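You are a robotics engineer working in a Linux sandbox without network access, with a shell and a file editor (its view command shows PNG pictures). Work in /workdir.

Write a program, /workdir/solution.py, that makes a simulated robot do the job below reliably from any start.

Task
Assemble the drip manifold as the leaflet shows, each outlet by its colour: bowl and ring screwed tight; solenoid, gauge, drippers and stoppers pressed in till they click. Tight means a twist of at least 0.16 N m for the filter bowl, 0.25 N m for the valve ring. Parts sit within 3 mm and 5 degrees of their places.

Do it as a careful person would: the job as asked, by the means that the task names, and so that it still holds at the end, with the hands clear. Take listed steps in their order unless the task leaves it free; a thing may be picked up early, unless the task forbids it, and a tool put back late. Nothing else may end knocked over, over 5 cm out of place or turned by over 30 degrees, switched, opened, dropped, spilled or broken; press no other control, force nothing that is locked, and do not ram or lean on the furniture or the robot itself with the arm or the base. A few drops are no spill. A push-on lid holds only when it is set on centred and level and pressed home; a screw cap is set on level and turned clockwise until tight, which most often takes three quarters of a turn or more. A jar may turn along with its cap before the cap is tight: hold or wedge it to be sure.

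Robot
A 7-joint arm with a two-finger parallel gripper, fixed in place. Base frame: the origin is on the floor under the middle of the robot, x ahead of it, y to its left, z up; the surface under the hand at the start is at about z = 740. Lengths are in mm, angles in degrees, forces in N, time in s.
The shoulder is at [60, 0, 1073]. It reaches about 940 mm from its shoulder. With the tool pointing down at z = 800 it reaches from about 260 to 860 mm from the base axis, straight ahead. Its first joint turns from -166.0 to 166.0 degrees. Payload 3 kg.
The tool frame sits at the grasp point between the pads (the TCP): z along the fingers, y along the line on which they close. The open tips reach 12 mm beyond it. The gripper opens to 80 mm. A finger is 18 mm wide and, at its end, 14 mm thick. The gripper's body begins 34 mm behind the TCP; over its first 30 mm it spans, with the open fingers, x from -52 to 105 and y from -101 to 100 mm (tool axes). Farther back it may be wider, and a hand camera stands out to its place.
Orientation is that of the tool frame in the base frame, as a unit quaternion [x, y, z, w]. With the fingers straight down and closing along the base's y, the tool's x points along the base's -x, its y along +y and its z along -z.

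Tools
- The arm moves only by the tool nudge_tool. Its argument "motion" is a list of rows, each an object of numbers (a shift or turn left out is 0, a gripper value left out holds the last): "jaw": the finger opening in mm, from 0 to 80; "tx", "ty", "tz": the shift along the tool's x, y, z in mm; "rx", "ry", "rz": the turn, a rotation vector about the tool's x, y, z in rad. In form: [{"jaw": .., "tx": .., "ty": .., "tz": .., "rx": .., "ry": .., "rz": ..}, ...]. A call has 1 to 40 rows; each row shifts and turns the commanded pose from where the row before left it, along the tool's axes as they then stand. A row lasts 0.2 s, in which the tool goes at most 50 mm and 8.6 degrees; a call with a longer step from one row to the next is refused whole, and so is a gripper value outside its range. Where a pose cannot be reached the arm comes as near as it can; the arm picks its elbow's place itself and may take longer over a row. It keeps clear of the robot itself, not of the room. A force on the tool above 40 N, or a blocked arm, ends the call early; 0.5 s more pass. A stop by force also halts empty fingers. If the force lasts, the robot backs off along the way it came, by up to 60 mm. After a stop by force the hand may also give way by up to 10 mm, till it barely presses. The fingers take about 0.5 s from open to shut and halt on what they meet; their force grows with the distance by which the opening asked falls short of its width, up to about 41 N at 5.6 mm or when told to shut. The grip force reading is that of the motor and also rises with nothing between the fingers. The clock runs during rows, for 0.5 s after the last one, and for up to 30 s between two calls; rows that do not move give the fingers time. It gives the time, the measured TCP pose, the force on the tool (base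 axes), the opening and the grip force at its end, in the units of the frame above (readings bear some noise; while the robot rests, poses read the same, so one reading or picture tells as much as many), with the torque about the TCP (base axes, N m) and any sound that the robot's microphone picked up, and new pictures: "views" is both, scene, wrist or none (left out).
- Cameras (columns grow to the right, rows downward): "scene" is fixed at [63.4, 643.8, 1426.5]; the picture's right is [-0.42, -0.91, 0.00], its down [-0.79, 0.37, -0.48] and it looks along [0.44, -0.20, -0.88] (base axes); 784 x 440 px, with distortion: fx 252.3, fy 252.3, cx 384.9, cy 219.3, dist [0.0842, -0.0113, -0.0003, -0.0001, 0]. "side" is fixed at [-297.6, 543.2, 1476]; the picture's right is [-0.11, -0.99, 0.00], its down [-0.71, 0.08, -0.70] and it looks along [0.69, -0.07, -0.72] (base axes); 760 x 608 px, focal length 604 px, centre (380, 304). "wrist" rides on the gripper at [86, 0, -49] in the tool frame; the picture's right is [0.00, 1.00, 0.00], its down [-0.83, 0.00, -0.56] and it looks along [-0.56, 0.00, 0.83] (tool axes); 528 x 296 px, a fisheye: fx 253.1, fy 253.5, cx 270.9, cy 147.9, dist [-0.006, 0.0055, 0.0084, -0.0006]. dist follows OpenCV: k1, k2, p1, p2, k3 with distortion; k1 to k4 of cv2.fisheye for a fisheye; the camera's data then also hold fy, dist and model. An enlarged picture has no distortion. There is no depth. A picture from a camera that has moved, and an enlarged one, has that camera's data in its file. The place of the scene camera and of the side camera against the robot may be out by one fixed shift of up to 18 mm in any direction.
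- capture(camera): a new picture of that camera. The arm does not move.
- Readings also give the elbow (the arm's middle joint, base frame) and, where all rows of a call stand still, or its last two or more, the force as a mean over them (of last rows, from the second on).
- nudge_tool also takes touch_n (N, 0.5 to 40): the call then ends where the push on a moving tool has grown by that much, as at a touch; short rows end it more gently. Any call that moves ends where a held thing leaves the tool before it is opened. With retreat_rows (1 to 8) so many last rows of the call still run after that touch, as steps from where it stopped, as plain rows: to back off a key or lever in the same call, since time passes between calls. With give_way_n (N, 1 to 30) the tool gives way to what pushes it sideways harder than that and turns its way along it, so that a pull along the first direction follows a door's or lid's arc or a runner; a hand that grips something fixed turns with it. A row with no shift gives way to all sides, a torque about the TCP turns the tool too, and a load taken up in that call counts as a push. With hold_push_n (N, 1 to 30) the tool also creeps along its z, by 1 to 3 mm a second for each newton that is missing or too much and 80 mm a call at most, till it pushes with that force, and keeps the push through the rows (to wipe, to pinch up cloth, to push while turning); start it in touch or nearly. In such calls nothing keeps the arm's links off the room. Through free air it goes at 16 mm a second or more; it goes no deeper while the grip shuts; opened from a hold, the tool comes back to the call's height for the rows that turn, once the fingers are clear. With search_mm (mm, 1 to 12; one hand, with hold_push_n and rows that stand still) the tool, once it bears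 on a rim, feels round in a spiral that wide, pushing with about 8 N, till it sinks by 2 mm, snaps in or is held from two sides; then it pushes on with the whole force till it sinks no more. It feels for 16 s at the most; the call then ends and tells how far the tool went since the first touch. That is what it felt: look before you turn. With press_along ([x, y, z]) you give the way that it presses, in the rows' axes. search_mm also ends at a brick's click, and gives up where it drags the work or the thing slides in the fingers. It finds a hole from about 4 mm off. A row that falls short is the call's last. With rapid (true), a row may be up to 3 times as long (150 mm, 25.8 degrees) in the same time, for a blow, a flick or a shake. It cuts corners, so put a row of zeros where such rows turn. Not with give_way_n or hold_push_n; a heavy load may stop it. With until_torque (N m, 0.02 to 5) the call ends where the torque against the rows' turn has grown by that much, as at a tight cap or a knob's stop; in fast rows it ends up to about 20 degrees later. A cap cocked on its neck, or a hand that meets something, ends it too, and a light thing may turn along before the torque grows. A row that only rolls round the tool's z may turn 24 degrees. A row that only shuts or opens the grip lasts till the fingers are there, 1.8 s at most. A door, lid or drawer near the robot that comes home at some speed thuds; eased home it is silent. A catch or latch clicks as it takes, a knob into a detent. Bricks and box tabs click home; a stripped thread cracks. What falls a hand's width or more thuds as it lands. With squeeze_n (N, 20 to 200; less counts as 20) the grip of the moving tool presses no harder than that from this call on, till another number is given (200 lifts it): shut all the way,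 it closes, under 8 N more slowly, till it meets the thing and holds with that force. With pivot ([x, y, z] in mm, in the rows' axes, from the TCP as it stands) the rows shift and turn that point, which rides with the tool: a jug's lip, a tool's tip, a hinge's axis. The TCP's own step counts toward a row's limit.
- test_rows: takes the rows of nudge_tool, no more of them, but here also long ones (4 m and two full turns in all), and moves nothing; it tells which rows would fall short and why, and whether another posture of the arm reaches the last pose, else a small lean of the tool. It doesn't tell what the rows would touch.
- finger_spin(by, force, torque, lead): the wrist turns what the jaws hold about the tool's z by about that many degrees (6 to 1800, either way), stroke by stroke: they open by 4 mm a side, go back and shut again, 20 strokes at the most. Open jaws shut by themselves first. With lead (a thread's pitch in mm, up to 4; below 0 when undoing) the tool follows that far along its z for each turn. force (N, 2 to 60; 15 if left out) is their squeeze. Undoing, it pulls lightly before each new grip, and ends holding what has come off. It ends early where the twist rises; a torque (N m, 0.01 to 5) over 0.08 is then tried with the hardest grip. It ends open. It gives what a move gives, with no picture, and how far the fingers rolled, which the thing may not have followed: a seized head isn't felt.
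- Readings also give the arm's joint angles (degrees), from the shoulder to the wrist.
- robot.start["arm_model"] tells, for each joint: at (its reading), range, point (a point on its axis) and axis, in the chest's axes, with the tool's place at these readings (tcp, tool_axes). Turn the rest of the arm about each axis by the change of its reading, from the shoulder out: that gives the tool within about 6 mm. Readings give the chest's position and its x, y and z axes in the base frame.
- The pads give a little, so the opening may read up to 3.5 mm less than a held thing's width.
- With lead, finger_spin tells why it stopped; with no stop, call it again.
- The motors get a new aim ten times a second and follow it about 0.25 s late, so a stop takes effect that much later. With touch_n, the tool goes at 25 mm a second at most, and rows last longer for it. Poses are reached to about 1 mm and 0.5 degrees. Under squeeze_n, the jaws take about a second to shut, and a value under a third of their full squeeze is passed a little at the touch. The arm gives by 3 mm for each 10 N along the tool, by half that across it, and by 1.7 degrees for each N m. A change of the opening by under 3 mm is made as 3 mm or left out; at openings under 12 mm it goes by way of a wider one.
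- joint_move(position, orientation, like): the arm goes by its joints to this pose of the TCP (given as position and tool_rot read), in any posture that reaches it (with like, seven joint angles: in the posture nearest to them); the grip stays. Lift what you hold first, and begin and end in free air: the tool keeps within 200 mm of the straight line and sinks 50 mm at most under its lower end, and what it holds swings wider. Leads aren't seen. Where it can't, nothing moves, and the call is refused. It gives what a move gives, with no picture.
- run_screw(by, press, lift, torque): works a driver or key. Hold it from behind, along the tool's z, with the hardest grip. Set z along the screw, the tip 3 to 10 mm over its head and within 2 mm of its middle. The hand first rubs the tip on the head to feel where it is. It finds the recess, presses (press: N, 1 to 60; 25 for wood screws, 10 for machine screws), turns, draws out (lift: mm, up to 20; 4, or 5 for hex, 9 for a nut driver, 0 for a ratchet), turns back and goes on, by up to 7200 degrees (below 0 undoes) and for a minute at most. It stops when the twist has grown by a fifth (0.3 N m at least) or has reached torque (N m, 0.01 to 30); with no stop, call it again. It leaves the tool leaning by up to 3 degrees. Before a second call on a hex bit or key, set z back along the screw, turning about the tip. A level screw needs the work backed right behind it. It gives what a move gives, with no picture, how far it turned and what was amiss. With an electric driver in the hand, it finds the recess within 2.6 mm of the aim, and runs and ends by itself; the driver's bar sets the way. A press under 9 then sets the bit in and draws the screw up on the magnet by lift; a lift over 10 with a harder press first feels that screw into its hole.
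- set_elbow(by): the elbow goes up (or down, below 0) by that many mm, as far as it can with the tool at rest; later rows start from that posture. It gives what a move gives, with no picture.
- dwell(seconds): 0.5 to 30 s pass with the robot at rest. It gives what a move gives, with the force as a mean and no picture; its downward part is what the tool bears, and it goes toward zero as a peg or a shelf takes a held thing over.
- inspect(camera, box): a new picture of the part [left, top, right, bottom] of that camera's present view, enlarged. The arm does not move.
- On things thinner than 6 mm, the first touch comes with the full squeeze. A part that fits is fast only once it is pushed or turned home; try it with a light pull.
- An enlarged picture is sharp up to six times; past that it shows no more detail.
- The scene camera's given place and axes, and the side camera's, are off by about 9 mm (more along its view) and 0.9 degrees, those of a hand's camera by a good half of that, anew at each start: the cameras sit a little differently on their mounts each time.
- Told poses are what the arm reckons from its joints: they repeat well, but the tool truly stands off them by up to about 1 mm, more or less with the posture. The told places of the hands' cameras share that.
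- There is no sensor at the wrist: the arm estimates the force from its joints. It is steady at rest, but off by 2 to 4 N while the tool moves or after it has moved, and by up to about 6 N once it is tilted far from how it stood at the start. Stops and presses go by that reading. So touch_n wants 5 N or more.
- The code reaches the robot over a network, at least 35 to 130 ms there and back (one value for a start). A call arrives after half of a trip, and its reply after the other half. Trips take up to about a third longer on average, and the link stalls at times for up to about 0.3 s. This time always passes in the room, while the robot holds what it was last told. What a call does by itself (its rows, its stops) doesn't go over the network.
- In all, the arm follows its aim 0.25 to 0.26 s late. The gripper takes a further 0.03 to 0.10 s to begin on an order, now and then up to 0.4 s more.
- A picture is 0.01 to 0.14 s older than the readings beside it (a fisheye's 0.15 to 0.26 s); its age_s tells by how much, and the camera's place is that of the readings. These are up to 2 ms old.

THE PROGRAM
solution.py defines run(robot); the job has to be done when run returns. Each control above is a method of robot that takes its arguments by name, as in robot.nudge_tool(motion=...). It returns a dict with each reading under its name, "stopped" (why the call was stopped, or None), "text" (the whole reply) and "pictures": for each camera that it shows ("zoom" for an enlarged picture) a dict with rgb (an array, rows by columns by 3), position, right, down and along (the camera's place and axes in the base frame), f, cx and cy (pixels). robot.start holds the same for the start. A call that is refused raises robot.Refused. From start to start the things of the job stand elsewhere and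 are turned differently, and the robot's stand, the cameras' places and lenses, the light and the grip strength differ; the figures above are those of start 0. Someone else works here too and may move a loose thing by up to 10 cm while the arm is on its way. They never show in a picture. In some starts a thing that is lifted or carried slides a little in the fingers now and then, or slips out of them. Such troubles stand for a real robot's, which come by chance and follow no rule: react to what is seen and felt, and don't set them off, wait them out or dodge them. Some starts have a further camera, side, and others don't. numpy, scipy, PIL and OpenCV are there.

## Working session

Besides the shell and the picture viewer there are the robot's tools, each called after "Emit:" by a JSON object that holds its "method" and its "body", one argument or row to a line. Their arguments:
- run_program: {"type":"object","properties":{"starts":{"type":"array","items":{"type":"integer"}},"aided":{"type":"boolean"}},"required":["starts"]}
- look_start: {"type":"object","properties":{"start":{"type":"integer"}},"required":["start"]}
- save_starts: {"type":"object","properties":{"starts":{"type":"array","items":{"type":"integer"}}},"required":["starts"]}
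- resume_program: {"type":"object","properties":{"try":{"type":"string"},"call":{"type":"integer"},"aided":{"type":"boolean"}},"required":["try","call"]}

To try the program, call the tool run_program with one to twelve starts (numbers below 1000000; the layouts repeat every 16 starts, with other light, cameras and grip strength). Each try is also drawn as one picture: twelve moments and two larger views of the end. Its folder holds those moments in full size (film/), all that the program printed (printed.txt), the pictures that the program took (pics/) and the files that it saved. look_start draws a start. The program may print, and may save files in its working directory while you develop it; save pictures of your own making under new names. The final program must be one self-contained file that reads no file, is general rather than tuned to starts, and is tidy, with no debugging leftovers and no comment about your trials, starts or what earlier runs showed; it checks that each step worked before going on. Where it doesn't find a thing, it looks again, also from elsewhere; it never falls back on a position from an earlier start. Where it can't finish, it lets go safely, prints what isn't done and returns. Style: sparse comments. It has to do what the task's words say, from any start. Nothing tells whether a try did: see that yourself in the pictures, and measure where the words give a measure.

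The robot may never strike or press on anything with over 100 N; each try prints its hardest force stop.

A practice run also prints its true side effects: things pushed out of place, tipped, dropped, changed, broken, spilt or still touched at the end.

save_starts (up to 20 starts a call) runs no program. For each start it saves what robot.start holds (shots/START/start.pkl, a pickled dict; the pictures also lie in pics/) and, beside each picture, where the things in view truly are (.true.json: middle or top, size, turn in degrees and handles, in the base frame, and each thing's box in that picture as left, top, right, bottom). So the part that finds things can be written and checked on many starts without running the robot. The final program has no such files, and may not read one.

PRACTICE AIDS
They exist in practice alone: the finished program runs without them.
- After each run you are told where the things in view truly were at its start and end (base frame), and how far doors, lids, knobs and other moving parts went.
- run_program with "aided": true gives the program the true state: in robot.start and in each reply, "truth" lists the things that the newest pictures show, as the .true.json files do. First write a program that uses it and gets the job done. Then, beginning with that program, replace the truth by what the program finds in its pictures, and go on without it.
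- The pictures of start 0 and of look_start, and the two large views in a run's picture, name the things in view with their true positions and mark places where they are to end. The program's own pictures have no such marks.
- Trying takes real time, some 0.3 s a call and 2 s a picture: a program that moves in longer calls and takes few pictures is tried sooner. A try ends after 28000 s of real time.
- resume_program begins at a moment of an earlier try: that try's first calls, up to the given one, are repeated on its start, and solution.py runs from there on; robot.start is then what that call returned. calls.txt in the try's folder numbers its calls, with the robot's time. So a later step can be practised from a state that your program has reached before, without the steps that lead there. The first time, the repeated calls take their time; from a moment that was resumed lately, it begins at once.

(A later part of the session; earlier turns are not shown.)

```bash
cd /workdir/dev && cat p2a_model.py p2b_parts.py p3_arm.py
```

```text
# ---------------------------------------------------------------- the manifold

@dataclass(eq=False)
class Port:
    """A chamfered bore. The manifold's frame lies on the bench under the outlets, with x along the flow."""
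    top: np.ndarray
    radius: float

    def at(self, height):
        return np.array([*self.top[:2], height])


FILTER = Port(np.array([-260.0, 0, 70]), 12.8)
VALVE = Port(np.array([-182.0, 0, 68]), 20.4)
SOCKET = Port(np.array([-182.0, 0, 100]), 6.2)
GAUGE_PORT = Port(np.array([-116.0, 0, 62]), 5.2)
OUTLETS = [Port(np.array([x, y, 66.0]), 4.2) for y in (21, -21) for x in (-60, -20, 20, 60)]


# ---------------------------------------------------------------- the parts

@dataclass(eq=False)
class Kind:
    """A turned part. `bands` are (radius, height, colour up to the next band), from its foot up."""
    name: str
    bands: list
    rests: tuple
    marks: tuple = ()

    def __post_init__(self):
        self.profile = np.array([band[:2] for band in self.bands], float)
        self.colours = [band[2] if len(band) > 2 else None for band in self.bands]
        self.radius, self.height = self.profile.max(0)
        self.palette = set(self.colours) - {None, "steel"}


def dripper(colour):
    outline = [(3, 0), (4, 1), (4, 11), (9, 11), (10, 12), (10, 24), (8, 26), (2, 26), (2, 31), (2.8, 31), (1.8, 36)]
    return Kind(colour + " dripper", [(r, h, colour) for r, h in outline], (90, 0))


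def plain(name, colour, outline, rests, marks=()):
    return Kind(name, [(r, h, colour) for r, h in outline], rests, marks)


SCREEN = Kind("filter screen", [(11, 0, "yellow"), (12, 1, "yellow"), (12, 8), (11.6, 8, "grey"), (11.6, 61.5),
                                (12, 61.5, "yellow"), (12, 69, "yellow"), (11, 70)], (0, 90))
BOWL = plain("filter bowl", "black", [(21.5, 0), (21.5, 40), (21, 40), (21, 43), (17, 47)], (0, 90, 180))
DIAPHRAGM = plain("diaphragm", "red", [(20, 0), (20, 3), (6, 3), (6, 17), (5, 18)], (0, 135))
SPRING = plain("spring", "grey", [(7.8, 0), (8.7, 0.9), (8.7, 17.1), (7.8, 18)], (0, 90), ((6.6, 18, None),))
BONNET = plain("bonnet", "green", [(24.3, 0), (24.3, 2.4), (23.7, 3), (16, 3), (16, 20), (14, 22), (11, 22),
                                   (11, 31.3), (10.3, 32)], (0, 115, 180))
RING = plain("valve ring", "white", [(29.8, 0), (29.8, 14.5), (29.3, 14.5), (29.3, 17.2), (28.5, 18)], (0, 90),
             ((16.8, 17, "hole"),))
SOLENOID = Kind("solenoid", [(5, 0, "yellow"), (6, 1, "yellow"), (6, 9), (13, 9, "yellow"), (13, 15),
                             (13.5, 15, "black"), (13.5, 45, "black"), (11.5, 47), (5, 47, "black"), (5, 50)], (90, 0))
GAUGE = Kind("gauge", [(4, 0, "yellow"), (5, 1, "yellow"), (5, 12), (7.6, 12, "yellow"), (7.6, 19), (18, 19, "steel"),
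                       (20, 21, "steel"), (20, 34, "grey"), (19, 35)], (0, 47, 90, 180), ((18.5, 35.3, "white"),))
STOPPER = plain("black stopper", "black", [(3, 0), (4, 1), (4, 11), (9, 11), (10, 12), (10, 22), (8.5, 23.5)],
                (0, 90, 61, 180))
FITTINGS = {"red": dripper("red"), "green": dripper("green"), "blue": dripper("blue"), "black": STOPPER}
KINDS = [SCREEN, BOWL, DIAPHRAGM, SPRING, BONNET, RING, SOLENOID, GAUGE, *FITTINGS.values()]


@dataclass(eq=False)
class Part:
    kind: Kind
    foot: np.ndarray
    axis: np.ndarray
    score: float = 0.0
    sight: float = 0.0

    @classmethod
    def resting(cls, kind, middle, tilt, yaw, floor=TABLE):
        t = np.radians(tilt)
        axis = np.cos(t) * UP + np.sin(t) * heading(yaw)
        foot = np.array([middle[0], middle[1], 0.0]) - axis * kind.height / 2
        foot[2] = floor - (kind.profile @ [-np.sin(t), np.cos(t)]).min()
        return cls(kind, foot, axis)

    def at(self, height):
        return self.foot + height * self.axis

    @property
    def middle(self):
        return self.at(self.kind.height / 2)

    @property
    def tilt(self):
        return angle_between(self.axis, UP)

    @property
    def lowest(self):
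        return self.foot[2] + (self.kind.profile @ [-length(self.axis[:2]), self.axis[2]]).min()

    def moved(self, shift, rot=np.eye(3), pivot=np.zeros(3)):
        return Part(self.kind, pivot + shift + rot @ (self.foot - pivot), rot @ self.axis, self.score, self.sight)

    def turned(self, rot):
        return self.moved(np.zeros(3), rot)

    def clearance(self, points):
        """How far points lie outside the part; not above zero inside it."""
        outline = np.vstack([[0, 0], self.kind.profile, [0, self.kind.height]])
        canvas = np.ones((1000, 1000), np.uint8)
        cv2.fillPoly(canvas, [np.round((outline + [0, 10]) * 10).astype(np.int32)], 0)
        height = (points - self.foot) @ self.axis
        radius = np.linalg.norm(points - self.foot - height[..., None] * self.axis, axis=-1)
        distances = cv2.distanceTransform(canvas, cv2.DIST_L2, 5) / 10
        return map_coordinates(distances, [(height + 10) * 10, radius * 10], order=1, mode="nearest")

    def rings(self, profile, count):
        around = circle(count)[:, :2] @ np.array(across(self.axis))
        return self.foot + profile[:, None, 1:] * self.axis + profile[:, None, :1] * around

    @cached_property
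    def skin(self):
        spacing = 4.0
        closed = np.vstack([[0, 0], self.kind.profile, [0, self.kind.height]])
        dense = np.vstack([np.linspace(a, b, int(length(b - a) / spacing) + 2)[1:] for a, b in zip(closed, closed[1:])])
        return np.vstack([self.rings(row[None], max(1, int(np.ceil(2 * np.pi * row[0] / spacing))))[0] for row in dense])


@dataclass(eq=False)
class Step:
    """A part, its port, the height of its foot when it is home, and how it gets there."""
    kind: Kind
    port: Port
    seat: float
    way: str

    @property
    def home(self):
        return Part(self.kind, self.port.at(self.seat), UP)


FIRST_STEPS = [Step(SCREEN, FILTER, 30, "drop"), Step(BOWL, FILTER, 62, "screw"), Step(DIAPHRAGM, VALVE, 61, "drop"),
               Step(SPRING, VALVE, 64.5, "drop"), Step(BONNET, VALVE, 68, "drop"), Step(RING, VALVE, 58, "screw"),
               Step(SOLENOID, SOCKET, 91, "press"), Step(GAUGE, GAUGE_PORT, 50, "press")]
# For each kind: the height of the pads' middle on it, its width there, and the squeeze.
HOLDS = {SCREEN: (59, 24, 30), BOWL: (30, 43, 200), DIAPHRAGM: (20, 12, 30), SPRING: (17.5, 17.4, 20),
         BONNET: (18, 32, 200), RING: (14, 59.6, 200), SOLENOID: (30, 27, 200), GAUGE: (26, 40, 200),
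         **{kind: (18.5, 20, 200) for kind in FITTINGS.values()}, STOPPER: (17, 20, 200)}
FALLEN_HOLDS = {DIAPHRAGM: (1.5, 40, 20), SPRING: (9, 17.4, 20), RING: (9, 59.6, 200), SCREEN: (35, 23.2, 30)}


# ---------------------------------------------------------------- the robot's body

def prism(outline, y0, y1):
    return np.array([(x, y, z) for x, z in outline for y in (y0, y1)], float)


HAND_BODY = [
    prism([(-19, -34), (19, -34), (32, -92), (32, -104), (-32, -104), (-32, -92)], -103, 103),
    prism([(94, -48), (109, -69), (88, -83), (74, -61)], -13, 13),
    prism([(80, -62), (86, -72), (30, -98), (27, -86)], -6, 6),
    prism([(-29, -44), (-52, -44), (-52, -88), (-29, -88)], -23, 23),
    np.vstack([circle(8) * 50 + [0, 0, -100], circle(8) * 54 + [0, 0, -295]]),
    prism([(-38, -105), (38, -105), (38, -145), (-38, -145)], -92, 92),
]


def fingers(opening):
    half = opening / 2
    pad = prism([(-9, -6), (9, -6), (9, 9.5), (6.5, 12), (-6.5, 12), (-9, 9.5)], half, half + 14.3)
    bend = [(9.5, -5.5), (14.3, -5.5), (25.5, -22), (25.5, -34), (10, -34), (10, -22)]
    crank = np.array([(x, half + y, z) for y, z in bend for x in (-10.5, 10.5)])
    return [piece * [1, side, 1] for piece in (pad, crank) for side in (1, -1)]


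class Solid:
    """Convex pieces in the tool frame."""

    def __init__(self, pieces):
        self.corners = np.vstack(pieces)
        faces = [np.unique(ConvexHull(p).equations.round(5), axis=0) for p in pieces]
        self.faces = np.vstack(faces).astype(np.float32)
        self.first = np.cumsum([0] + [len(f) for f in faces[:-1]])

    def gap(self, position, rot, points):
        if not len(points):
            return np.inf
        local = ((points - position) @ rot).astype(np.float32)
        outside = self.faces[:, :3] @ local.T + self.faces[:, 3:]
        return float(np.maximum.reduceat(outside, self.first, axis=0).min())

    def lowest(self, position, rot):
        return position[2] + float((self.corners @ rot[2]).min())


class Kinematics:
    def __init__(self, start):
        model = start["arm_model"]
        chest, axes = np.array(start["chest position"]), np.array(start["chest axes"])
        self.zero = np.radians(model["at"])
        self.low, self.high = np.radians(model["range"]).T
        self.points = np.array(model["point"]) @ axes + chest
        self.axes = unit(np.array(model["axis"]) @ axes)
        self.tcp = np.array(start["position"], float)
        self.tool = Rotation.from_quat(start["tool_rot"]).as_matrix()
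        self.shoulder = self.points[1]
        self.skews = np.cross(np.eye(3), self.axes[:, None])

    def forward(self, q):
        rot, shift = np.tile(np.eye(3), (len(q), 1, 1)), np.zeros((len(q), 3))
        points, axes = [], []
        for i, skew in enumerate(self.skews):
            points.append(rot @ self.points[i] + shift)
            axes.append(rot @ self.axes[i])
            a = (q[:, i] - self.zero[i])[:, None, None]
            rot = rot @ (np.eye(3) + np.sin(a) * skew + (1 - np.cos(a)) * (skew @ skew))
            shift = points[-1] - rot @ self.points[i]
        return rot @ self.tcp + shift, rot @ self.tool, np.stack(points, 1), np.stack(axes, 1)

    def solve(self, positions, rots, seeds, rounds=40):
        """Joint angles for a batch of poses, and which of the poses they reach."""
        q = np.array(seeds, float)
        spare = np.radians(3)
        for step in range(rounds + 1):
            at, rot, points, axes = self.forward(q)
            error = np.hstack([(positions - at) / 300, turn_vector(rots @ rot.transpose(0, 2, 1))])
            if step == rounds:
                return q, np.linalg.norm(error, axis=1) < 0.003
            jac = np.concatenate([np.cross(axes, at[:, None] - points) / 300, axes], 2)
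            inverse = jac @ np.linalg.inv(jac.transpose(0, 2, 1) @ jac + 4e-4 * np.eye(6))
            ease = 0.25 * (np.exp((self.low - q) / 0.25) - np.exp((q - self.high) / 0.25))
            ease[:, 2] -= 0.1 * q[:, 2]
            ease *= step < rounds - 8
            error -= np.einsum("nji,nj->ni", jac, ease)
            move = np.einsum("nji,ni->nj", inverse, error) + ease
            move *= 0.4 / np.maximum(np.abs(move).max(1, keepdims=True), 0.4)
            q = np.clip(q + move, self.low + spare, self.high - spare)

    def strain(self, q):
        """How awkward postures are: near joint limits, stretched out, or with the elbow swung."""
        room = np.degrees(np.minimum(q - self.low, self.high - q))
        d = np.degrees(q)
        return (np.exp(-(room - 3) / 9).sum(1) * 4 + np.exp(-(d[:, 3] - 27) / 10) * 3
                + (d[:, 2] / 60) ** 2 + (d[:, 4] / 120) ** 2)

    def postures(self, positions, rots):
        """The easiest posture for each pose and its strain, which is infinite out of reach."""
        starts = [(0, 0, 60, 0), (0, 0, 60, -150), (0, 0, 60, 90), (0, 70, 40, -60), (0, -70, 40, 0),
                  (25, -70, 40, -170), (-25, 70, 40, -170)]
        out = positions - self.shoulder
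        seeds = np.array([[[np.degrees(np.arctan2(o[1], o[0])) - q3, 25, q3, 100, q5, q6, q7]
                           for o in out] for q3, q5, q6, q7 in starts]).reshape(-1, 7)
        count = len(starts)
        q, reached = self.solve(np.tile(positions, (count, 1)), np.tile(rots, (count, 1, 1)), np.radians(seeds))
        strain = np.where(reached & (q[:, 3] > np.radians(27)), self.strain(q), np.inf).reshape(count, -1)
        best, each = strain.argmin(0), np.arange(len(positions))
        return q.reshape(count, -1, 7)[best, each], strain[best, each]
```

```bash
cd /workdir/dev && cat p4a_manifold.py p4b_parts.py p4c_bench.py p4d_track.py
```

```text
# ---------------------------------------------------------------- seeing the manifold

def warmth(image):
    return np.log((image[..., 0] + 4) / (image[..., 2] + 4))


def square(count, cell):
    steps = np.arange(-count, count + 1) * cell
    return np.dstack([*np.meshgrid(steps, steps), np.zeros((len(steps),) * 2)])


def spot_manifold(view):
    """A rough frame of the manifold from its grey shape on the brown board, and a score."""
    warm = warmth(blur(view.image, 0.7))
    wood = np.percentile(warm[warm > np.median(warm)], 40)
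    grey = np.clip((wood - 0.15 - warm) / 0.2, 0, 1) * (view.image.mean(2) > 60)
    cell = 5.0
    places = view.on_level(view.centre, TABLE + 52)[0] + square(160, cell)
    plan = view.warp(grey * (1 - view.hidden), places)
    best = (-1, None)
    for yaw in range(0, 360, 3):
        u, v, _ = np.moveaxis(square(44, cell) @ Frame(0, 0, yaw).axes - [110, 0, 0], 2, 0)
        block = np.maximum(np.abs(u) - 80, np.abs(v) - 36)
        pipe = np.minimum.reduce([np.maximum(np.abs(u + 180) - 100, np.abs(v) - 12),
                                  np.hypot(u - VALVE.top[0], v) - 30, np.hypot(u - FILTER.top[0], v) - 22])
        edge = np.minimum(block, pipe)
        regions = [(block < 0, 0.5), (pipe < 0, 0.5), ((edge > 6) & (edge < 30), -1)]
        kernel = sum(weight * region / region.sum() for region, weight in regions)
        score = cv2.filter2D(plan, -1, kernel.astype(np.float32), borderType=cv2.BORDER_CONSTANT)
        at = np.unravel_index(score.argmax(), score.shape)
        if score[at] > best[0]:
            best = (float(score[at]), Frame(*(places[at] + 110 * heading(yaw))[:2], yaw))
    return best[1], best[0]


def rim_response(view, light, frame, port, count, cell):
    """How much there is of a rim with a dark inside, at each shift of the port by up to `count` cells."""
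    pad = int((port.radius + 3) / cell)
    places = frame.world(port.top - 0.5 * UP + square(count + pad, cell))
    seen = view.warp(1 - view.hidden, places) > 0.9
    seen = cv2.erode(seen.astype(np.uint8), np.ones((5, 5), np.uint8))
    slope = np.array(np.gradient(blur(view.warp(light, places), max(0.6, 0.45 / cell)))[::-1]) / cell
    slope *= seen / (np.linalg.norm(slope, axis=0) + 0.06)
    offsets = square(pad, cell)
    ring = np.exp(-((np.linalg.norm(offsets, axis=2) - port.radius - 0.5) / max(0.7, cell)) ** 2)
    kernels = np.moveaxis(unit(offsets), 2, 0) * ring / ring.sum()
    return sum(cv2.filter2D(s, -1, k.astype(np.float32)) for s, k in zip(slope, kernels))[pad:-pad, pad:-pad]


def match_ports(view, frame, ports, reach, swing):
    """Shifts `frame` by up to `reach` and turns it by up to `swing` till its ports fall on rims; with a score."""
    light = np.log(view.image.mean(2) + 10)
    cell = 0.5 if reach < 25 else 1.0
    middle = np.mean([port.top for port in ports], 0)
    levers = np.array([port.top - middle for port in ports]) * [1, 1, 0]
    count = int(reach / cell)
    spare = int(np.abs(levers).max() * np.radians(swing) / cell) + 2
    responses = [rim_response(view, light, frame, port, count + spare, cell) for port in ports]
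    best = (-np.inf, None)
    for yaw in sorted(np.linspace(-swing, swing, 2 * spare - 3), key=abs):
        moves = np.round((levers @ Frame(0, 0, yaw).axes.T - levers) / cell).astype(int) + spare
        score = sum(r[j:j + 2 * count + 1, i:i + 2 * count + 1] for r, (i, j, _) in zip(responses, moves))
        j, i = np.unravel_index(score.argmax(), score.shape)
        if score[j, i] - 0.01 * abs(yaw) > best[0]:
            best = (score[j, i] - 0.01 * abs(yaw), [(i - count) * cell, (j - count) * cell, yaw])
    return frame.nudged(best[1], middle), best[0]


def match_outlets(view, frame, reach, swing):
    """The outlets' frame in a view whose camera may stand nearer or farther than it is told to."""
    for heights, limits in ((np.arange(-21, 22, 3.5), (reach, swing)), (np.arange(-2.4, 2.5, 1.2), (3, 1.5))):
        tries = [match_ports(view, frame.nudged([0, 0, 0, dz]), OUTLETS, *limits) for dz in heights]
        frame = max(tries, key=lambda found: found[1])[0]
    return fit_rims(view, frame, OUTLETS, [3, 3, 3, 30])


def rim_edges(view, frame, ports, reach):
    """Finds both edges of the ports' chamfers within `reach` mm: own points, pixels and directions."""
    rim = circle(32)
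    local = np.vstack([port.top - lip * UP + (port.radius + 1 - lip) * rim for port in ports for lip in (0, 1)])
    outward = np.tile(rim, (2 * len(ports), 1))
    pixels = view.project(frame.world(local))
    normal = unit(view.project(frame.world(local + 0.1 * np.cross(UP, outward))) - pixels)[:, ::-1] * [1, -1]
    normal *= np.sign(np.sum((view.project(frame.world(local + 0.1 * outward)) - pixels) * normal, 1))[:, None]
    span = max(1.5, reach * view.scale(frame.world(local.mean(0))))
    offsets = np.linspace(-span, span, int(4 * span) + 1)
    profiles = view.sample(blur(view.image.mean(2), 0.8), pixels[:, None] + offsets[:, None] * normal[:, None])
    offset, strength, inner = peak(np.gradient(profiles, offsets, axis=1), offsets)
    facing = (unit(view.eye - frame.world(local)) @ frame.axes * (UP - outward)).sum(1) > 0.15
    good = inner & facing & (strength > 0.022 * profiles.mean(1)) & view.shows(pixels, span)
    return local[good], (pixels + offset[:, None] * normal)[good], normal[good]


def rim_misfit(view, frame, edges):
    local, pixels, normal = edges
    return np.sum((view.project(frame.world(local)) - pixels) * normal, 1)


def fit_rims(view, frame, ports, spread):
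    """Refines `frame`, which may be off by `spread` (x, y, yaw, z), and counts the rim points that bear it out."""
    middle = np.mean([port.top for port in ports], 0)
    scale = view.scale(frame.world(middle))
    x = np.zeros(4)
    for reach in (0.7, 0.45, 0.45):
        edges = rim_edges(view, frame.nudged(x, middle), ports, reach)
        if len(edges[0]) < 10:
            return frame, 0
        fit = least_squares(lambda d: np.r_[rim_misfit(view, frame.nudged(d, middle), edges) / scale, 0.3 * d / spread],
                            x, loss="soft_l1", f_scale=0.1)
        x = fit.x
    return frame.nudged(x, middle), int(np.sum(np.abs(fit.fun[:-4]) < 0.15))


def fit_mount(views, frame):
    """Fits the hand camera's seat and the manifold's frame to several views of the outlets."""
    found = [(view, *match_outlets(view, frame, 25, 4)) for view in views]
    edges = [(view, rim_edges(view, own, OUTLETS, 0.45)) for view, own, support in found if support > 120]
    if len(edges) < 3:
        raise Trouble("the outlets can't be made out")

    def misfit(x):
        sags = x[10:].reshape(-1, 3)
        rims = [rim_misfit(view.remount(x[4:10]), frame.nudged(x[:4] + [a, b, 0, c]), seen) / view.scale(frame.world(UP))
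                for (view, seen), (a, b, c) in zip(edges, sags)]
        return np.concatenate(rims + [0.3 * x[3:] / np.r_[0.6, 5, 5, 5, 0.6, 0.6, 0.6, [0.35] * sags.size]])

    x = least_squares(misfit, np.zeros(10 + 3 * len(edges))).x
    fit = least_squares(misfit, x, loss="soft_l1", f_scale=0.3)
    if np.median(np.abs(fit.fun)) > 0.15:
        raise Trouble("the views of the outlets disagree")
    return frame.nudged(fit.x[:4]), fit.x[4:10]


# ---------------------------------------------------------------- seeing the parts

def paint(view, part, shape, corner=(0, 0), zoom=1.0):
    """The part's picture as band numbers counted from 1, with the colours of these numbers."""
    kind = part.kind
    pixels = (view.project(part.rings(kind.profile, 20)) - corner) * zoom
    heights = kind.profile[:, 1]
    eye = (view.eye - part.foot) @ part.axis
    canvas = np.zeros(shape, np.uint8)
    for i in sorted(np.flatnonzero(np.diff(heights) > 0), key=lambda i: -abs(heights[i:i + 2].mean() - eye)):
        fill(canvas, pixels[i:i + 2], int(i) + 1)
    colours = [None] + kind.colours
    for radius, height, colour in kind.marks:
        if eye > height:
            fill(canvas, (view.project(part.rings(np.array([[radius, height]]), 20)) - corner) * zoom, len(colours))
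            colours.append(colour)
    return canvas, colours


class Patch:
    """A cut-out of a view's colour maps round a part of some kind, to compare with painted parts."""

    def __init__(self, view, kind, point, cells=56):
        self.view = view
        radius = np.hypot(kind.radius, kind.height / 2) * 1.35 + 4
        middle = view.project(point)
        rim = view.project(point + radius * circle(8)[:, :2] @ np.array(across(unit(point - view.eye))))
        half = np.abs(rim - middle).max()
        self.corner, self.zoom, self.shape = middle - half, cells / (2 * half), (cells, cells)
        steps = (np.arange(cells) + 0.5) / self.zoom
        self.pixels = (self.corner + np.dstack(np.meshgrid(steps, steps))).astype(np.float32)
        self.seen = self.cut(1 - view.hidden) > 0.5
        self.maps = {name: self.cut(view.colours[name]) * self.seen for name in kind.palette | {"white", "hole"}}
        if kind is SPRING:
            self.maps["grey"] = cv2.morphologyEx(self.maps["grey"], cv2.MORPH_CLOSE, np.ones((5, 5)))
        self.own = np.maximum.reduce([self.maps[name] for name in kind.palette])

    def cut(self, image):
        return cv2.remap(image.astype(np.float32), self.pixels - 0.5, None, cv2.INTER_LINEAR)

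    def paint(self, part):
        return paint(self.view, part, self.shape, self.corner, self.zoom)

    def visible(self, part):
        body = self.paint(part)[0] > 0
        return (body & self.seen).sum() / max(1, body.sum())

    def setting(self, part):
        """The share of the part's surroundings that is bare bench."""
        body = (self.paint(part)[0] > 0).astype(np.uint8)
        halo = (cv2.dilate(body, np.ones((15, 15))) > cv2.dilate(body, np.ones((5, 5)))) & self.seen
        return 1 - self.cut(self.view.colours["matter"])[halo].sum() / (halo.sum() + 1)

    def agreement(self, part):
        """Overlap of the painted part with its colours, from 0 to 1."""
        canvas, colours = self.paint(part)
        body = canvas > 0
        hits, sizes = {}, {}
        for number in np.unique(canvas[body]):
            name = colours[number]
            if name in self.maps:
                band = (canvas == number) & self.seen
                hits[name] = hits.get(name, 0) + self.maps[name][band].sum()
                sizes[name] = sizes.get(name, 0) + band.sum()
        size = sum(sizes.values())
        if size < 12:
            return 0.0
        halo = cv2.dilate(body.astype(np.uint8), np.ones((11, 11), np.uint8)).astype(bool) & ~body
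        weakest = min(hits[c] / sizes[c] for c in sizes if sizes[c] > 0.1 * size)
        hidden = 1 - (body & self.seen).sum() / body.sum()
        return float(sum(hits.values()) / (size + self.own[halo].sum()) * min(1, 0.4 + weakest) * (1 - 0.3 * hidden))


def recognise(view, pixel, kind, floor=TABLE, rests=None):
    """The resting poses of `kind` that explain the spot at `pixel`, the likeliest first."""
    found = []
    for tilt in rests or kind.rests:
        level = Part.resting(kind, np.zeros(2), tilt, 0, floor).middle[2]
        middle = view.on_level(pixel, level)[0]
        patch = Patch(view, kind, middle)

        def scored(x):
            part = Part.resting(kind, x[:2], tilt, x[2], floor)
            part.score = patch.agreement(part) * (1 - 0.05 * kind.rests.index(tilt))
            return part

        def centred(yaw):
            at = middle
            for _ in range(1 if patch.seen.all() else 3):
                canvas, colours = patch.paint(Part.resting(kind, at, tilt, yaw, floor))
                shown = np.isin(canvas, [n for n, c in enumerate(colours) if c in patch.maps]) & patch.seen
                if shown.any():
                    at = at + middle - view.on_level(patch.pixels[shown].mean(0), level)[0]
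            return np.r_[at[:2], yaw]

        standing = tilt in (0, 180)
        starts = [(x, scored(x)) for x in map(centred, [0] if standing else range(0, 360, 24))]
        moves = np.kron(np.diag([1, 1, 4])[:2 if standing else 3], [[1], [-1]])
        for x, part in sorted(starts, key=lambda start: -start[1].score)[:3]:
            for step in (2.0, 2.0, 1.0, 1.0, 0.5):
                if part.score > 0.3:
                    for move in moves * step:
                        other = scored(x + move)
                        if other.score > part.score:
                            x, part = x + move, other
            if not any(angle_between(part.axis, other.axis) < 12 for other in found):
                found.append(part)
    return sorted(found, key=lambda part: -part.score)


def spots(view, kind):
    """Middles of the patches of colour that are about as large as `kind`."""
    mask = (np.maximum.reduce([view.colours[c] for c in kind.palette]) > 0.45) & (view.hidden == 0)
    gap = max(1, int(view.scale(view.on_level([view.width / 2, view.height / 2], TABLE)[0])))
    mask = cv2.morphologyEx(mask.astype(np.uint8), cv2.MORPH_CLOSE, np.ones((2 * gap + 1,) * 2, np.uint8))
    small, large = sorted([np.pi * kind.radius ** 2, 1.4 * kind.radius * kind.height])
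    found = []
    for outline in cv2.findContours(mask, cv2.RETR_EXTERNAL, cv2.CHAIN_APPROX_NONE)[0]:
        m = cv2.moments(outline)
        if m["m00"] > 8:
            pixel = np.array([m["m10"], m["m01"]]) / m["m00"] + 0.5
            area = (m["m00"] + len(outline) / 2) / view.scale(view.on_level(pixel, TABLE + 15)[0]) ** 2
            if 0.45 * small < area < 2.6 * large:
                found.append(pixel)
    return found


def contour(view, part):
    """Points on the part's visible outline, with outward directions and the colour inside."""
    kind = part.kind
    eye = view.eye - part.foot
    level = eye @ part.axis
    away = length(eye - level * part.axis)
    front = unit(eye - level * part.axis) if away > 1e-6 else across(part.axis)[0]
    plane = np.array([front, np.cross(part.axis, front)])
    closed = np.vstack([[0, 0], kind.profile, [0, kind.height]])
    normals = unit(np.diff(closed, axis=0)[:, ::-1] * [1, -1])
    colours = [None] + kind.colours[:-1] + [None]
    points, outs, inside, outer = [], [], [], []

    def add(r, h, radial, out, colour, on_outline=True):
        points.append(part.foot + np.reshape(h, (-1, 1)) * part.axis + np.reshape(r, (-1, 1)) * radial)
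        outs.append(np.broadcast_to(out, points[-1].shape))
        inside.extend([colour] * len(points[-1]))
        outer.extend([on_outline] * len(points[-1]))

    def rim(r, h, radial, hint, colour, on_outline=True):
        ray = part.foot + h * part.axis + r * radial - view.eye
        out = unit(np.cross(ray, np.cross(part.axis, radial)))
        out *= np.sign(np.sum(out * (hint[0] * radial + hint[1] * part.axis), 1))[:, None]
        add(r, h, radial, out, colour, on_outline)

    for i, (nr, nh) in enumerate(normals):
        (r0, h0), (r1, h1) = closed[i:i + 2]
        cosine = (r0 - nh * (level - h0) / nr) / max(away, 1e-6) if abs(nr) > 1e-6 else 2
        count = int((h1 - h0) / 1.0)
        if abs(cosine) < 1 and count:
            t = (np.arange(count) + 0.5) / count
            for side in (1, -1):
                radial = np.array([cosine, side * np.sqrt(1 - cosine ** 2)]) @ plane
                add(r0 + t * (r1 - r0), h0 + t * (h1 - h0), radial, nr * radial + nh * part.axis, colours[i])
        if i:
            around = circle(max(8, int(2 * np.pi * r0)))[:, :2]
            facing = [n[0] * (away * around[:, 0] - r0) + n[1] * (level - h0) for n in normals[i - 1:i + 1]]
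            edge = around[facing[0] * facing[1] < 0]
            colour = colours[i] if h1 > h0 else colours[i - 1]
            rim(r0, h0, edge @ plane, normals[i - 1] + normals[i], colour)
    for r, h, colour in kind.marks:
        if colour and level > h + 0.35 * away:
            around = circle(int(2 * np.pi * r))[:, :2]
            rim(r, h, around @ plane, (1, 0), colour, False)
    points, outs, inside, outer = np.vstack(points), np.vstack(outs), np.array(inside), np.array(outer)
    pixels = view.project(points)
    normal = unit(view.project(points + 0.05 * outs) - pixels)
    body = paint(view, part, view.hidden.shape)[0] > 0
    covered = view.sample(body.astype(np.float32), pixels + (1.5 + 0.35 * view.scale(part.middle)) * normal) > 0.3
    good = view.shows(pixels, 4) & ~(outer & covered)
    return points[good], pixels[good], normal[good], inside[good]


def edge_offsets(view, pixels, normal, inside, span, coarse):
    """How far the picture's edges lie outside the model's, in pixels, and which of them count."""
    offsets = np.arange(-span, span + 0.01, 1.0 if coarse else 0.5)
    if coarse:
        width = max(2, int(span / 2))
        longer = np.arange(-width, len(offsets) + width) - span
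        steps = np.zeros((len(pixels), len(offsets)))
        kernel = np.r_[np.linspace(0.3, 1, width), 0, -np.linspace(1, 0.3, width)] / (0.65 * width)
        for name in set(inside) - {"steel"}:
            own = inside == name
            profiles = view.sample(view.colours[name], pixels[own, None] + longer[:, None] * normal[own, None])
            steps[own] = np.lib.stride_tricks.sliding_window_view(profiles, len(kernel), axis=1) @ kernel
        offset, strength, inner = peak(steps, offsets)
        return offset, inner & (strength > 0.25)
    profiles = view.sample(np.sqrt(blur(view.image, 0.9) + 2), pixels[:, None] + offsets[:, None] * normal[:, None])
    change = np.gradient(profiles, axis=1)
    tint = change - profiles * (change.sum(2) / profiles.sum(2))[..., None]
    offset, strength, inner = peak(np.linalg.norm(change, axis=2) + 2 * np.linalg.norm(tint, axis=2), offsets)
    return offset, inner & (strength > 0.07)


def fit_part(view, part, basis, spread, pivot, reach=3.0):
    """Fits a pose to the edges. `spread` is how far it may be off: along, and in degrees round, `basis`.

    The result's score is the share of its outline that lies on an edge.
    """
    x = np.zeros(6)
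    spread = np.array(spread, float) * np.repeat([1, np.pi / 180], 3)
    scale = view.scale(part.middle)
    fitted = part
    stages = [(reach, True), (reach, True), (max(1.2, reach / 2), True), (1.0, True), (0.6, False), (0.45, False)]
    for span, coarse in stages:
        points, pixels, normal, inside = contour(view, fitted)
        if len(points) < 12:
            return Part(part.kind, part.foot, part.axis)
        offset, good = edge_offsets(view, pixels, normal, inside, max(2.0, span * scale), coarse)
        slope = np.stack([np.sum((view.project(points + 0.1 * b) - pixels) * normal, 1) / 0.1 for b in np.eye(3)], 1)
        jac = np.hstack([slope @ basis, np.cross(points - pivot - basis @ x[:3], slope) @ basis])[good] / scale
        misfit, step = offset[good] / scale, np.zeros(6)
        for soft in np.geomspace(span, span / 4, 6):
            weight = 1 / (1 + ((misfit - jac @ step) / soft) ** 2) / (1.0 if coarse else 0.3)
            step = np.linalg.solve(jac.T * weight @ jac + np.diag(spread ** -2), jac.T * weight @ misfit - x / spread ** 2)
        x += step
        fitted = part.moved(basis @ x[:3], turn(basis @ x[3:]), pivot)
    fitted.score = float(np.sum(np.abs(misfit - jac @ step) < 0.3) / len(points))
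    return fitted


def measured(view, part):
    """A recognised part, fitted to its edges; its score weighs both its colours and its outline."""
    along = heading(bearing(part.axis))
    standing = abs(part.axis[2]) > 0.99
    spread = [3, 3, 0.3, 0.7, 0.7, 0.1] if standing else [3, 3, 0.3, 0.1, 1.5, 8]
    fitted = fit_part(view, part, np.column_stack([along, np.cross(UP, along), UP]), spread, part.middle, 2.0)
    patch = Patch(view, part.kind, fitted.middle)
    rest = int(np.abs(np.array(part.kind.rests) - part.tilt).argmin())
    fitted.score = (0.55 * patch.agreement(fitted) + 0.45 * fitted.score - 0.03 * rest) * ramp(patch.setting(fitted), 0.3, 0.75)
    fitted.sight = view.sight(fitted.middle) * patch.visible(fitted) ** 3
    return fitted


# ---------------------------------------------------------------- seeing the leaflet and the racks

SHEET_LEAN = np.radians(30)
PLAN_DOTS = np.array([(160.8, 46.3) + 0.367 * outlet.top[:2] for outlet in OUTLETS])


def sheet(places):
    """From the leaflet's own coordinates (along and up the sheet) to its frame under the lower edge."""
    u, v = np.moveaxis(np.asarray(places, float)[..., :2], -1, 0)
    return np.stack([u, v * np.sin(SHEET_LEAN), 4 + v * np.cos(SHEET_LEAN)], -1)


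def spot_leaflet(view, front):
    """The leaflet's frame, looked for behind the frame `front`, and a score."""
    warm = warmth(blur(view.image, 0.7))
    wood = np.percentile(warm[warm > np.median(warm)], 40)
    paper = ramp(wood - warm, 0.15, 0.3) * ramp(view.image.mean(2) / np.median(view.image), 0.45, 0.7)
    sides = [(side * 210, v, side, 0) for side in (-1, 1) for v in range(10, 200, 15)]
    border = np.array(sides + [(u, 0, 0, -1) for u in range(-200, 201, 16)])

    def scores(changes, gap):
        frames = [front.nudged(change) for change in changes]
        rims = sheet([border[:, :2] - gap * border[:, 2:], border[:, :2] + gap * border[:, 2:]])
        pixels = view.project([frame.world(rims) for frame in frames])
        inner, outer = np.moveaxis(view.sample(blur(paper, max(0.5, gap / 6)), pixels), 1, 0)
        return ((inner - outer) * view.shows(pixels).all(1)).mean(1)

    best = np.zeros(3)
    for spans, count, gap in (((300, 150, 24), (31, 19, 9), 22), ((24, 18, 6), (9, 9, 9), 8), ((6, 5, 1.5), (7, 7, 7), 3)):
        changes = best + list(itertools.product(*[np.linspace(-s, s, n) for s, n in zip(spans, count)]))
        found = scores(changes, gap)
        best = changes[found.argmax()]
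    return front.nudged(best), float(found.max())


def read_plan(view, leaflet):
    """The colour of each outlet in the leaflet's picture from above, or None if it can't be read."""
    image = blur(view.image, view.scale(leaflet.world(sheet(PLAN_DOTS[0]))) * 0.6) + 3
    shifts = square(12, 0.5).reshape(-1, 1, 1, 3)[..., :2]
    dots, around = (view.sample(image, view.project(leaflet.world(sheet(PLAN_DOTS[:, None] + shifts + r * circle(8)[:, :2]))))
                    for r in (1.7, 5.2))
    contrast = np.log(dots.mean(2) / np.median(around, 2))
    contrast = contrast[contrast.mean((1, 2)).argmin()]
    if contrast.mean(1).max() > -0.25:
        return None
    tint = contrast - contrast.mean(1, keepdims=True)
    colours = [("red", "green", "blue")[t.argmax()] if t.max() > 0.13 else "black" for t in tint]
    return colours if all(colours.count(colour) == 2 for colour in FITTINGS) else None


def spot_racks(view):
    """Points on top of the wooden racks, which are told by their rows of holes."""
    dark = ((view.colours["shade"] < 0.66) & (view.hidden == 0)).astype(np.uint8)
    _, _, stats, middles = cv2.connectedComponentsWithStats(dark)
    holes = []
    for area, hole in zip(stats[1:, cv2.CC_STAT_AREA], view.on_level(middles[1:] + 0.5, TABLE + 18) if len(stats) > 1 else []):
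        rim = view.project(hole + 12 * circle(12))
        if (view.sight(hole) > 0.25 and 18 < area / view.scale(hole) ** 2 < 170 and view.shows(rim, 2).all()
                and (view.sample(view.colours["wood"] * view.colours["shade"], rim) > 0.8).all()):
            holes.append(hole)
    tops = [np.zeros((0, 3))]
    for a, b in itertools.combinations(holes, 2):
        for pitch, rim in ((42, 23), (58, 31)):
            if abs(length(b - a) - pitch) < 2.5:
                tops.append(Frame(*a[:2], bearing(b - a)).world(grid((-rim, pitch + rim), (-rim, rim), 18, 9)))
    return np.vstack(tops)


# ---------------------------------------------------------------- seeing a part slide in the fingers

def edge_field(view):
    """Thin edges, each as the cosine and sine of twice its direction and zero elsewhere, and their strength."""
    down, right = np.gradient(np.sqrt(blur(view.image, 1.4) + 2), axis=(0, 1))
    strength = np.sqrt((right ** 2 + down ** 2).sum(2))
    angle = np.arctan2(2 * (right * down).sum(2), (right ** 2 - down ** 2).sum(2))
    pixels = np.dstack(np.meshgrid(np.arange(view.width), np.arange(view.height))) + 0.5
    normal = np.dstack([np.cos(angle / 2), np.sin(angle / 2)])
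    beside = [view.sample(strength, pixels + reach * normal) for reach in (1, -1, 3, -3)]
    sharp = (strength >= np.maximum(*beside[:2])) & (strength > 1.3 * np.minimum(*beside[2:]))
    strength *= sharp * (cv2.dilate(view.hidden, np.ones((5, 5))) == 0) / max(np.percentile(strength, 25), 0.015)
    return (np.dstack([np.cos(angle), np.sin(angle)]) * ramp(strength, 3, 6)[..., None]).astype(np.float32), strength


def lattice(steps, counts):
    return np.array(list(itertools.product(*[np.arange(-n, n + 1) * step for step, n in zip(steps, counts)])))


class Imprint:
    """The edges that a held part shows, as points of the part in the tool frame."""

    def __init__(self, view, pose, held):
        self.held = held
        part, (field, strength) = pose.carry(held), edge_field(view)
        body = cv2.dilate(paint(view, part, view.hidden.shape)[0], np.ones((13, 13))) > 0
        lines, columns = np.nonzero(body & (strength > 4.5))
        chance = np.minimum(strength[lines, columns], 20) ** 2
        chosen = np.argsort(np.random.default_rng(0).exponential(1 / chance))[:400]
        lines, columns = lines[chosen], columns[chosen]
        depths = length(part.middle - view.eye) + np.arange(-45, 45, 0.3)
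        points = view.eye + view.rays(np.column_stack([columns, lines]) + 0.5)[:, None] * depths[:, None]
        clearance = np.maximum(part.clearance(points), 0)
        on_part = clearance.min(1) < 0.7
        self.points = (points[np.arange(len(points)), clearance.argmin(1)][on_part] - pose.position) @ pose.rot
        self.directions = field[lines, columns][on_part]

    def follow(self, view, pose):
        """The part as it now sits in the hand; as it sat, unless the edges show clearly that it has slid."""
        field, middle = edge_field(view)[0], self.held.middle
        basis = np.array([self.held.axis, np.cross([0, 1, 0], self.held.axis)])

        def best_of(changes, sigma, count=400):
            smooth = blur(field, sigma) * sigma * 2.5
            swung = np.einsum("nij,pj->npi", turn(np.radians(changes[:, 2:]) * [0, 1, 0]), self.points[:count] - middle)
            pixels = view.project(pose.position + (swung + middle + (changes[:, :2] @ basis)[:, None]) @ pose.rot.T)
            found = cv2.remap(smooth, pixels.astype(np.float32) - 0.5, None, cv2.INTER_LINEAR)
            scores = (found * self.directions[:count]).sum(2).mean(1) - np.abs(changes) @ [0.004, 0.015, 0.005]
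            return changes[scores.argmax()], float(scores.max())

        def refined(change):
            for shrink, sigma in ((2, 2.0), (4, 1.3), (8, 1.3)):
                change, score = best_of(change + lattice(np.array([0.5, 1.5, 2]) / shrink, (3, 3, 3)), sigma)
            return change, score

        if len(self.points) < 30:
            return self.held
        unmoved = best_of(lattice((0.15, 0.15, 0.3), (3, 2, 1)), 1.3)[1]
        rough = best_of(lattice((0.5, 1.5, 2), (24, 5, 10)), 2.8, 200)[0]
        change, score = max(refined(np.zeros(3)), refined(rough), key=lambda found: found[1])
        say('  track', change, 'score %.2f/%.2f n%d' % (score, unmoved, len(self.points)), view.number)  # DBG
        if score < unmoved + 0.1:
            return self.held
        return self.held.moved(change[:2] @ basis, turn([0, np.radians(change[2]), 0]), middle)
```

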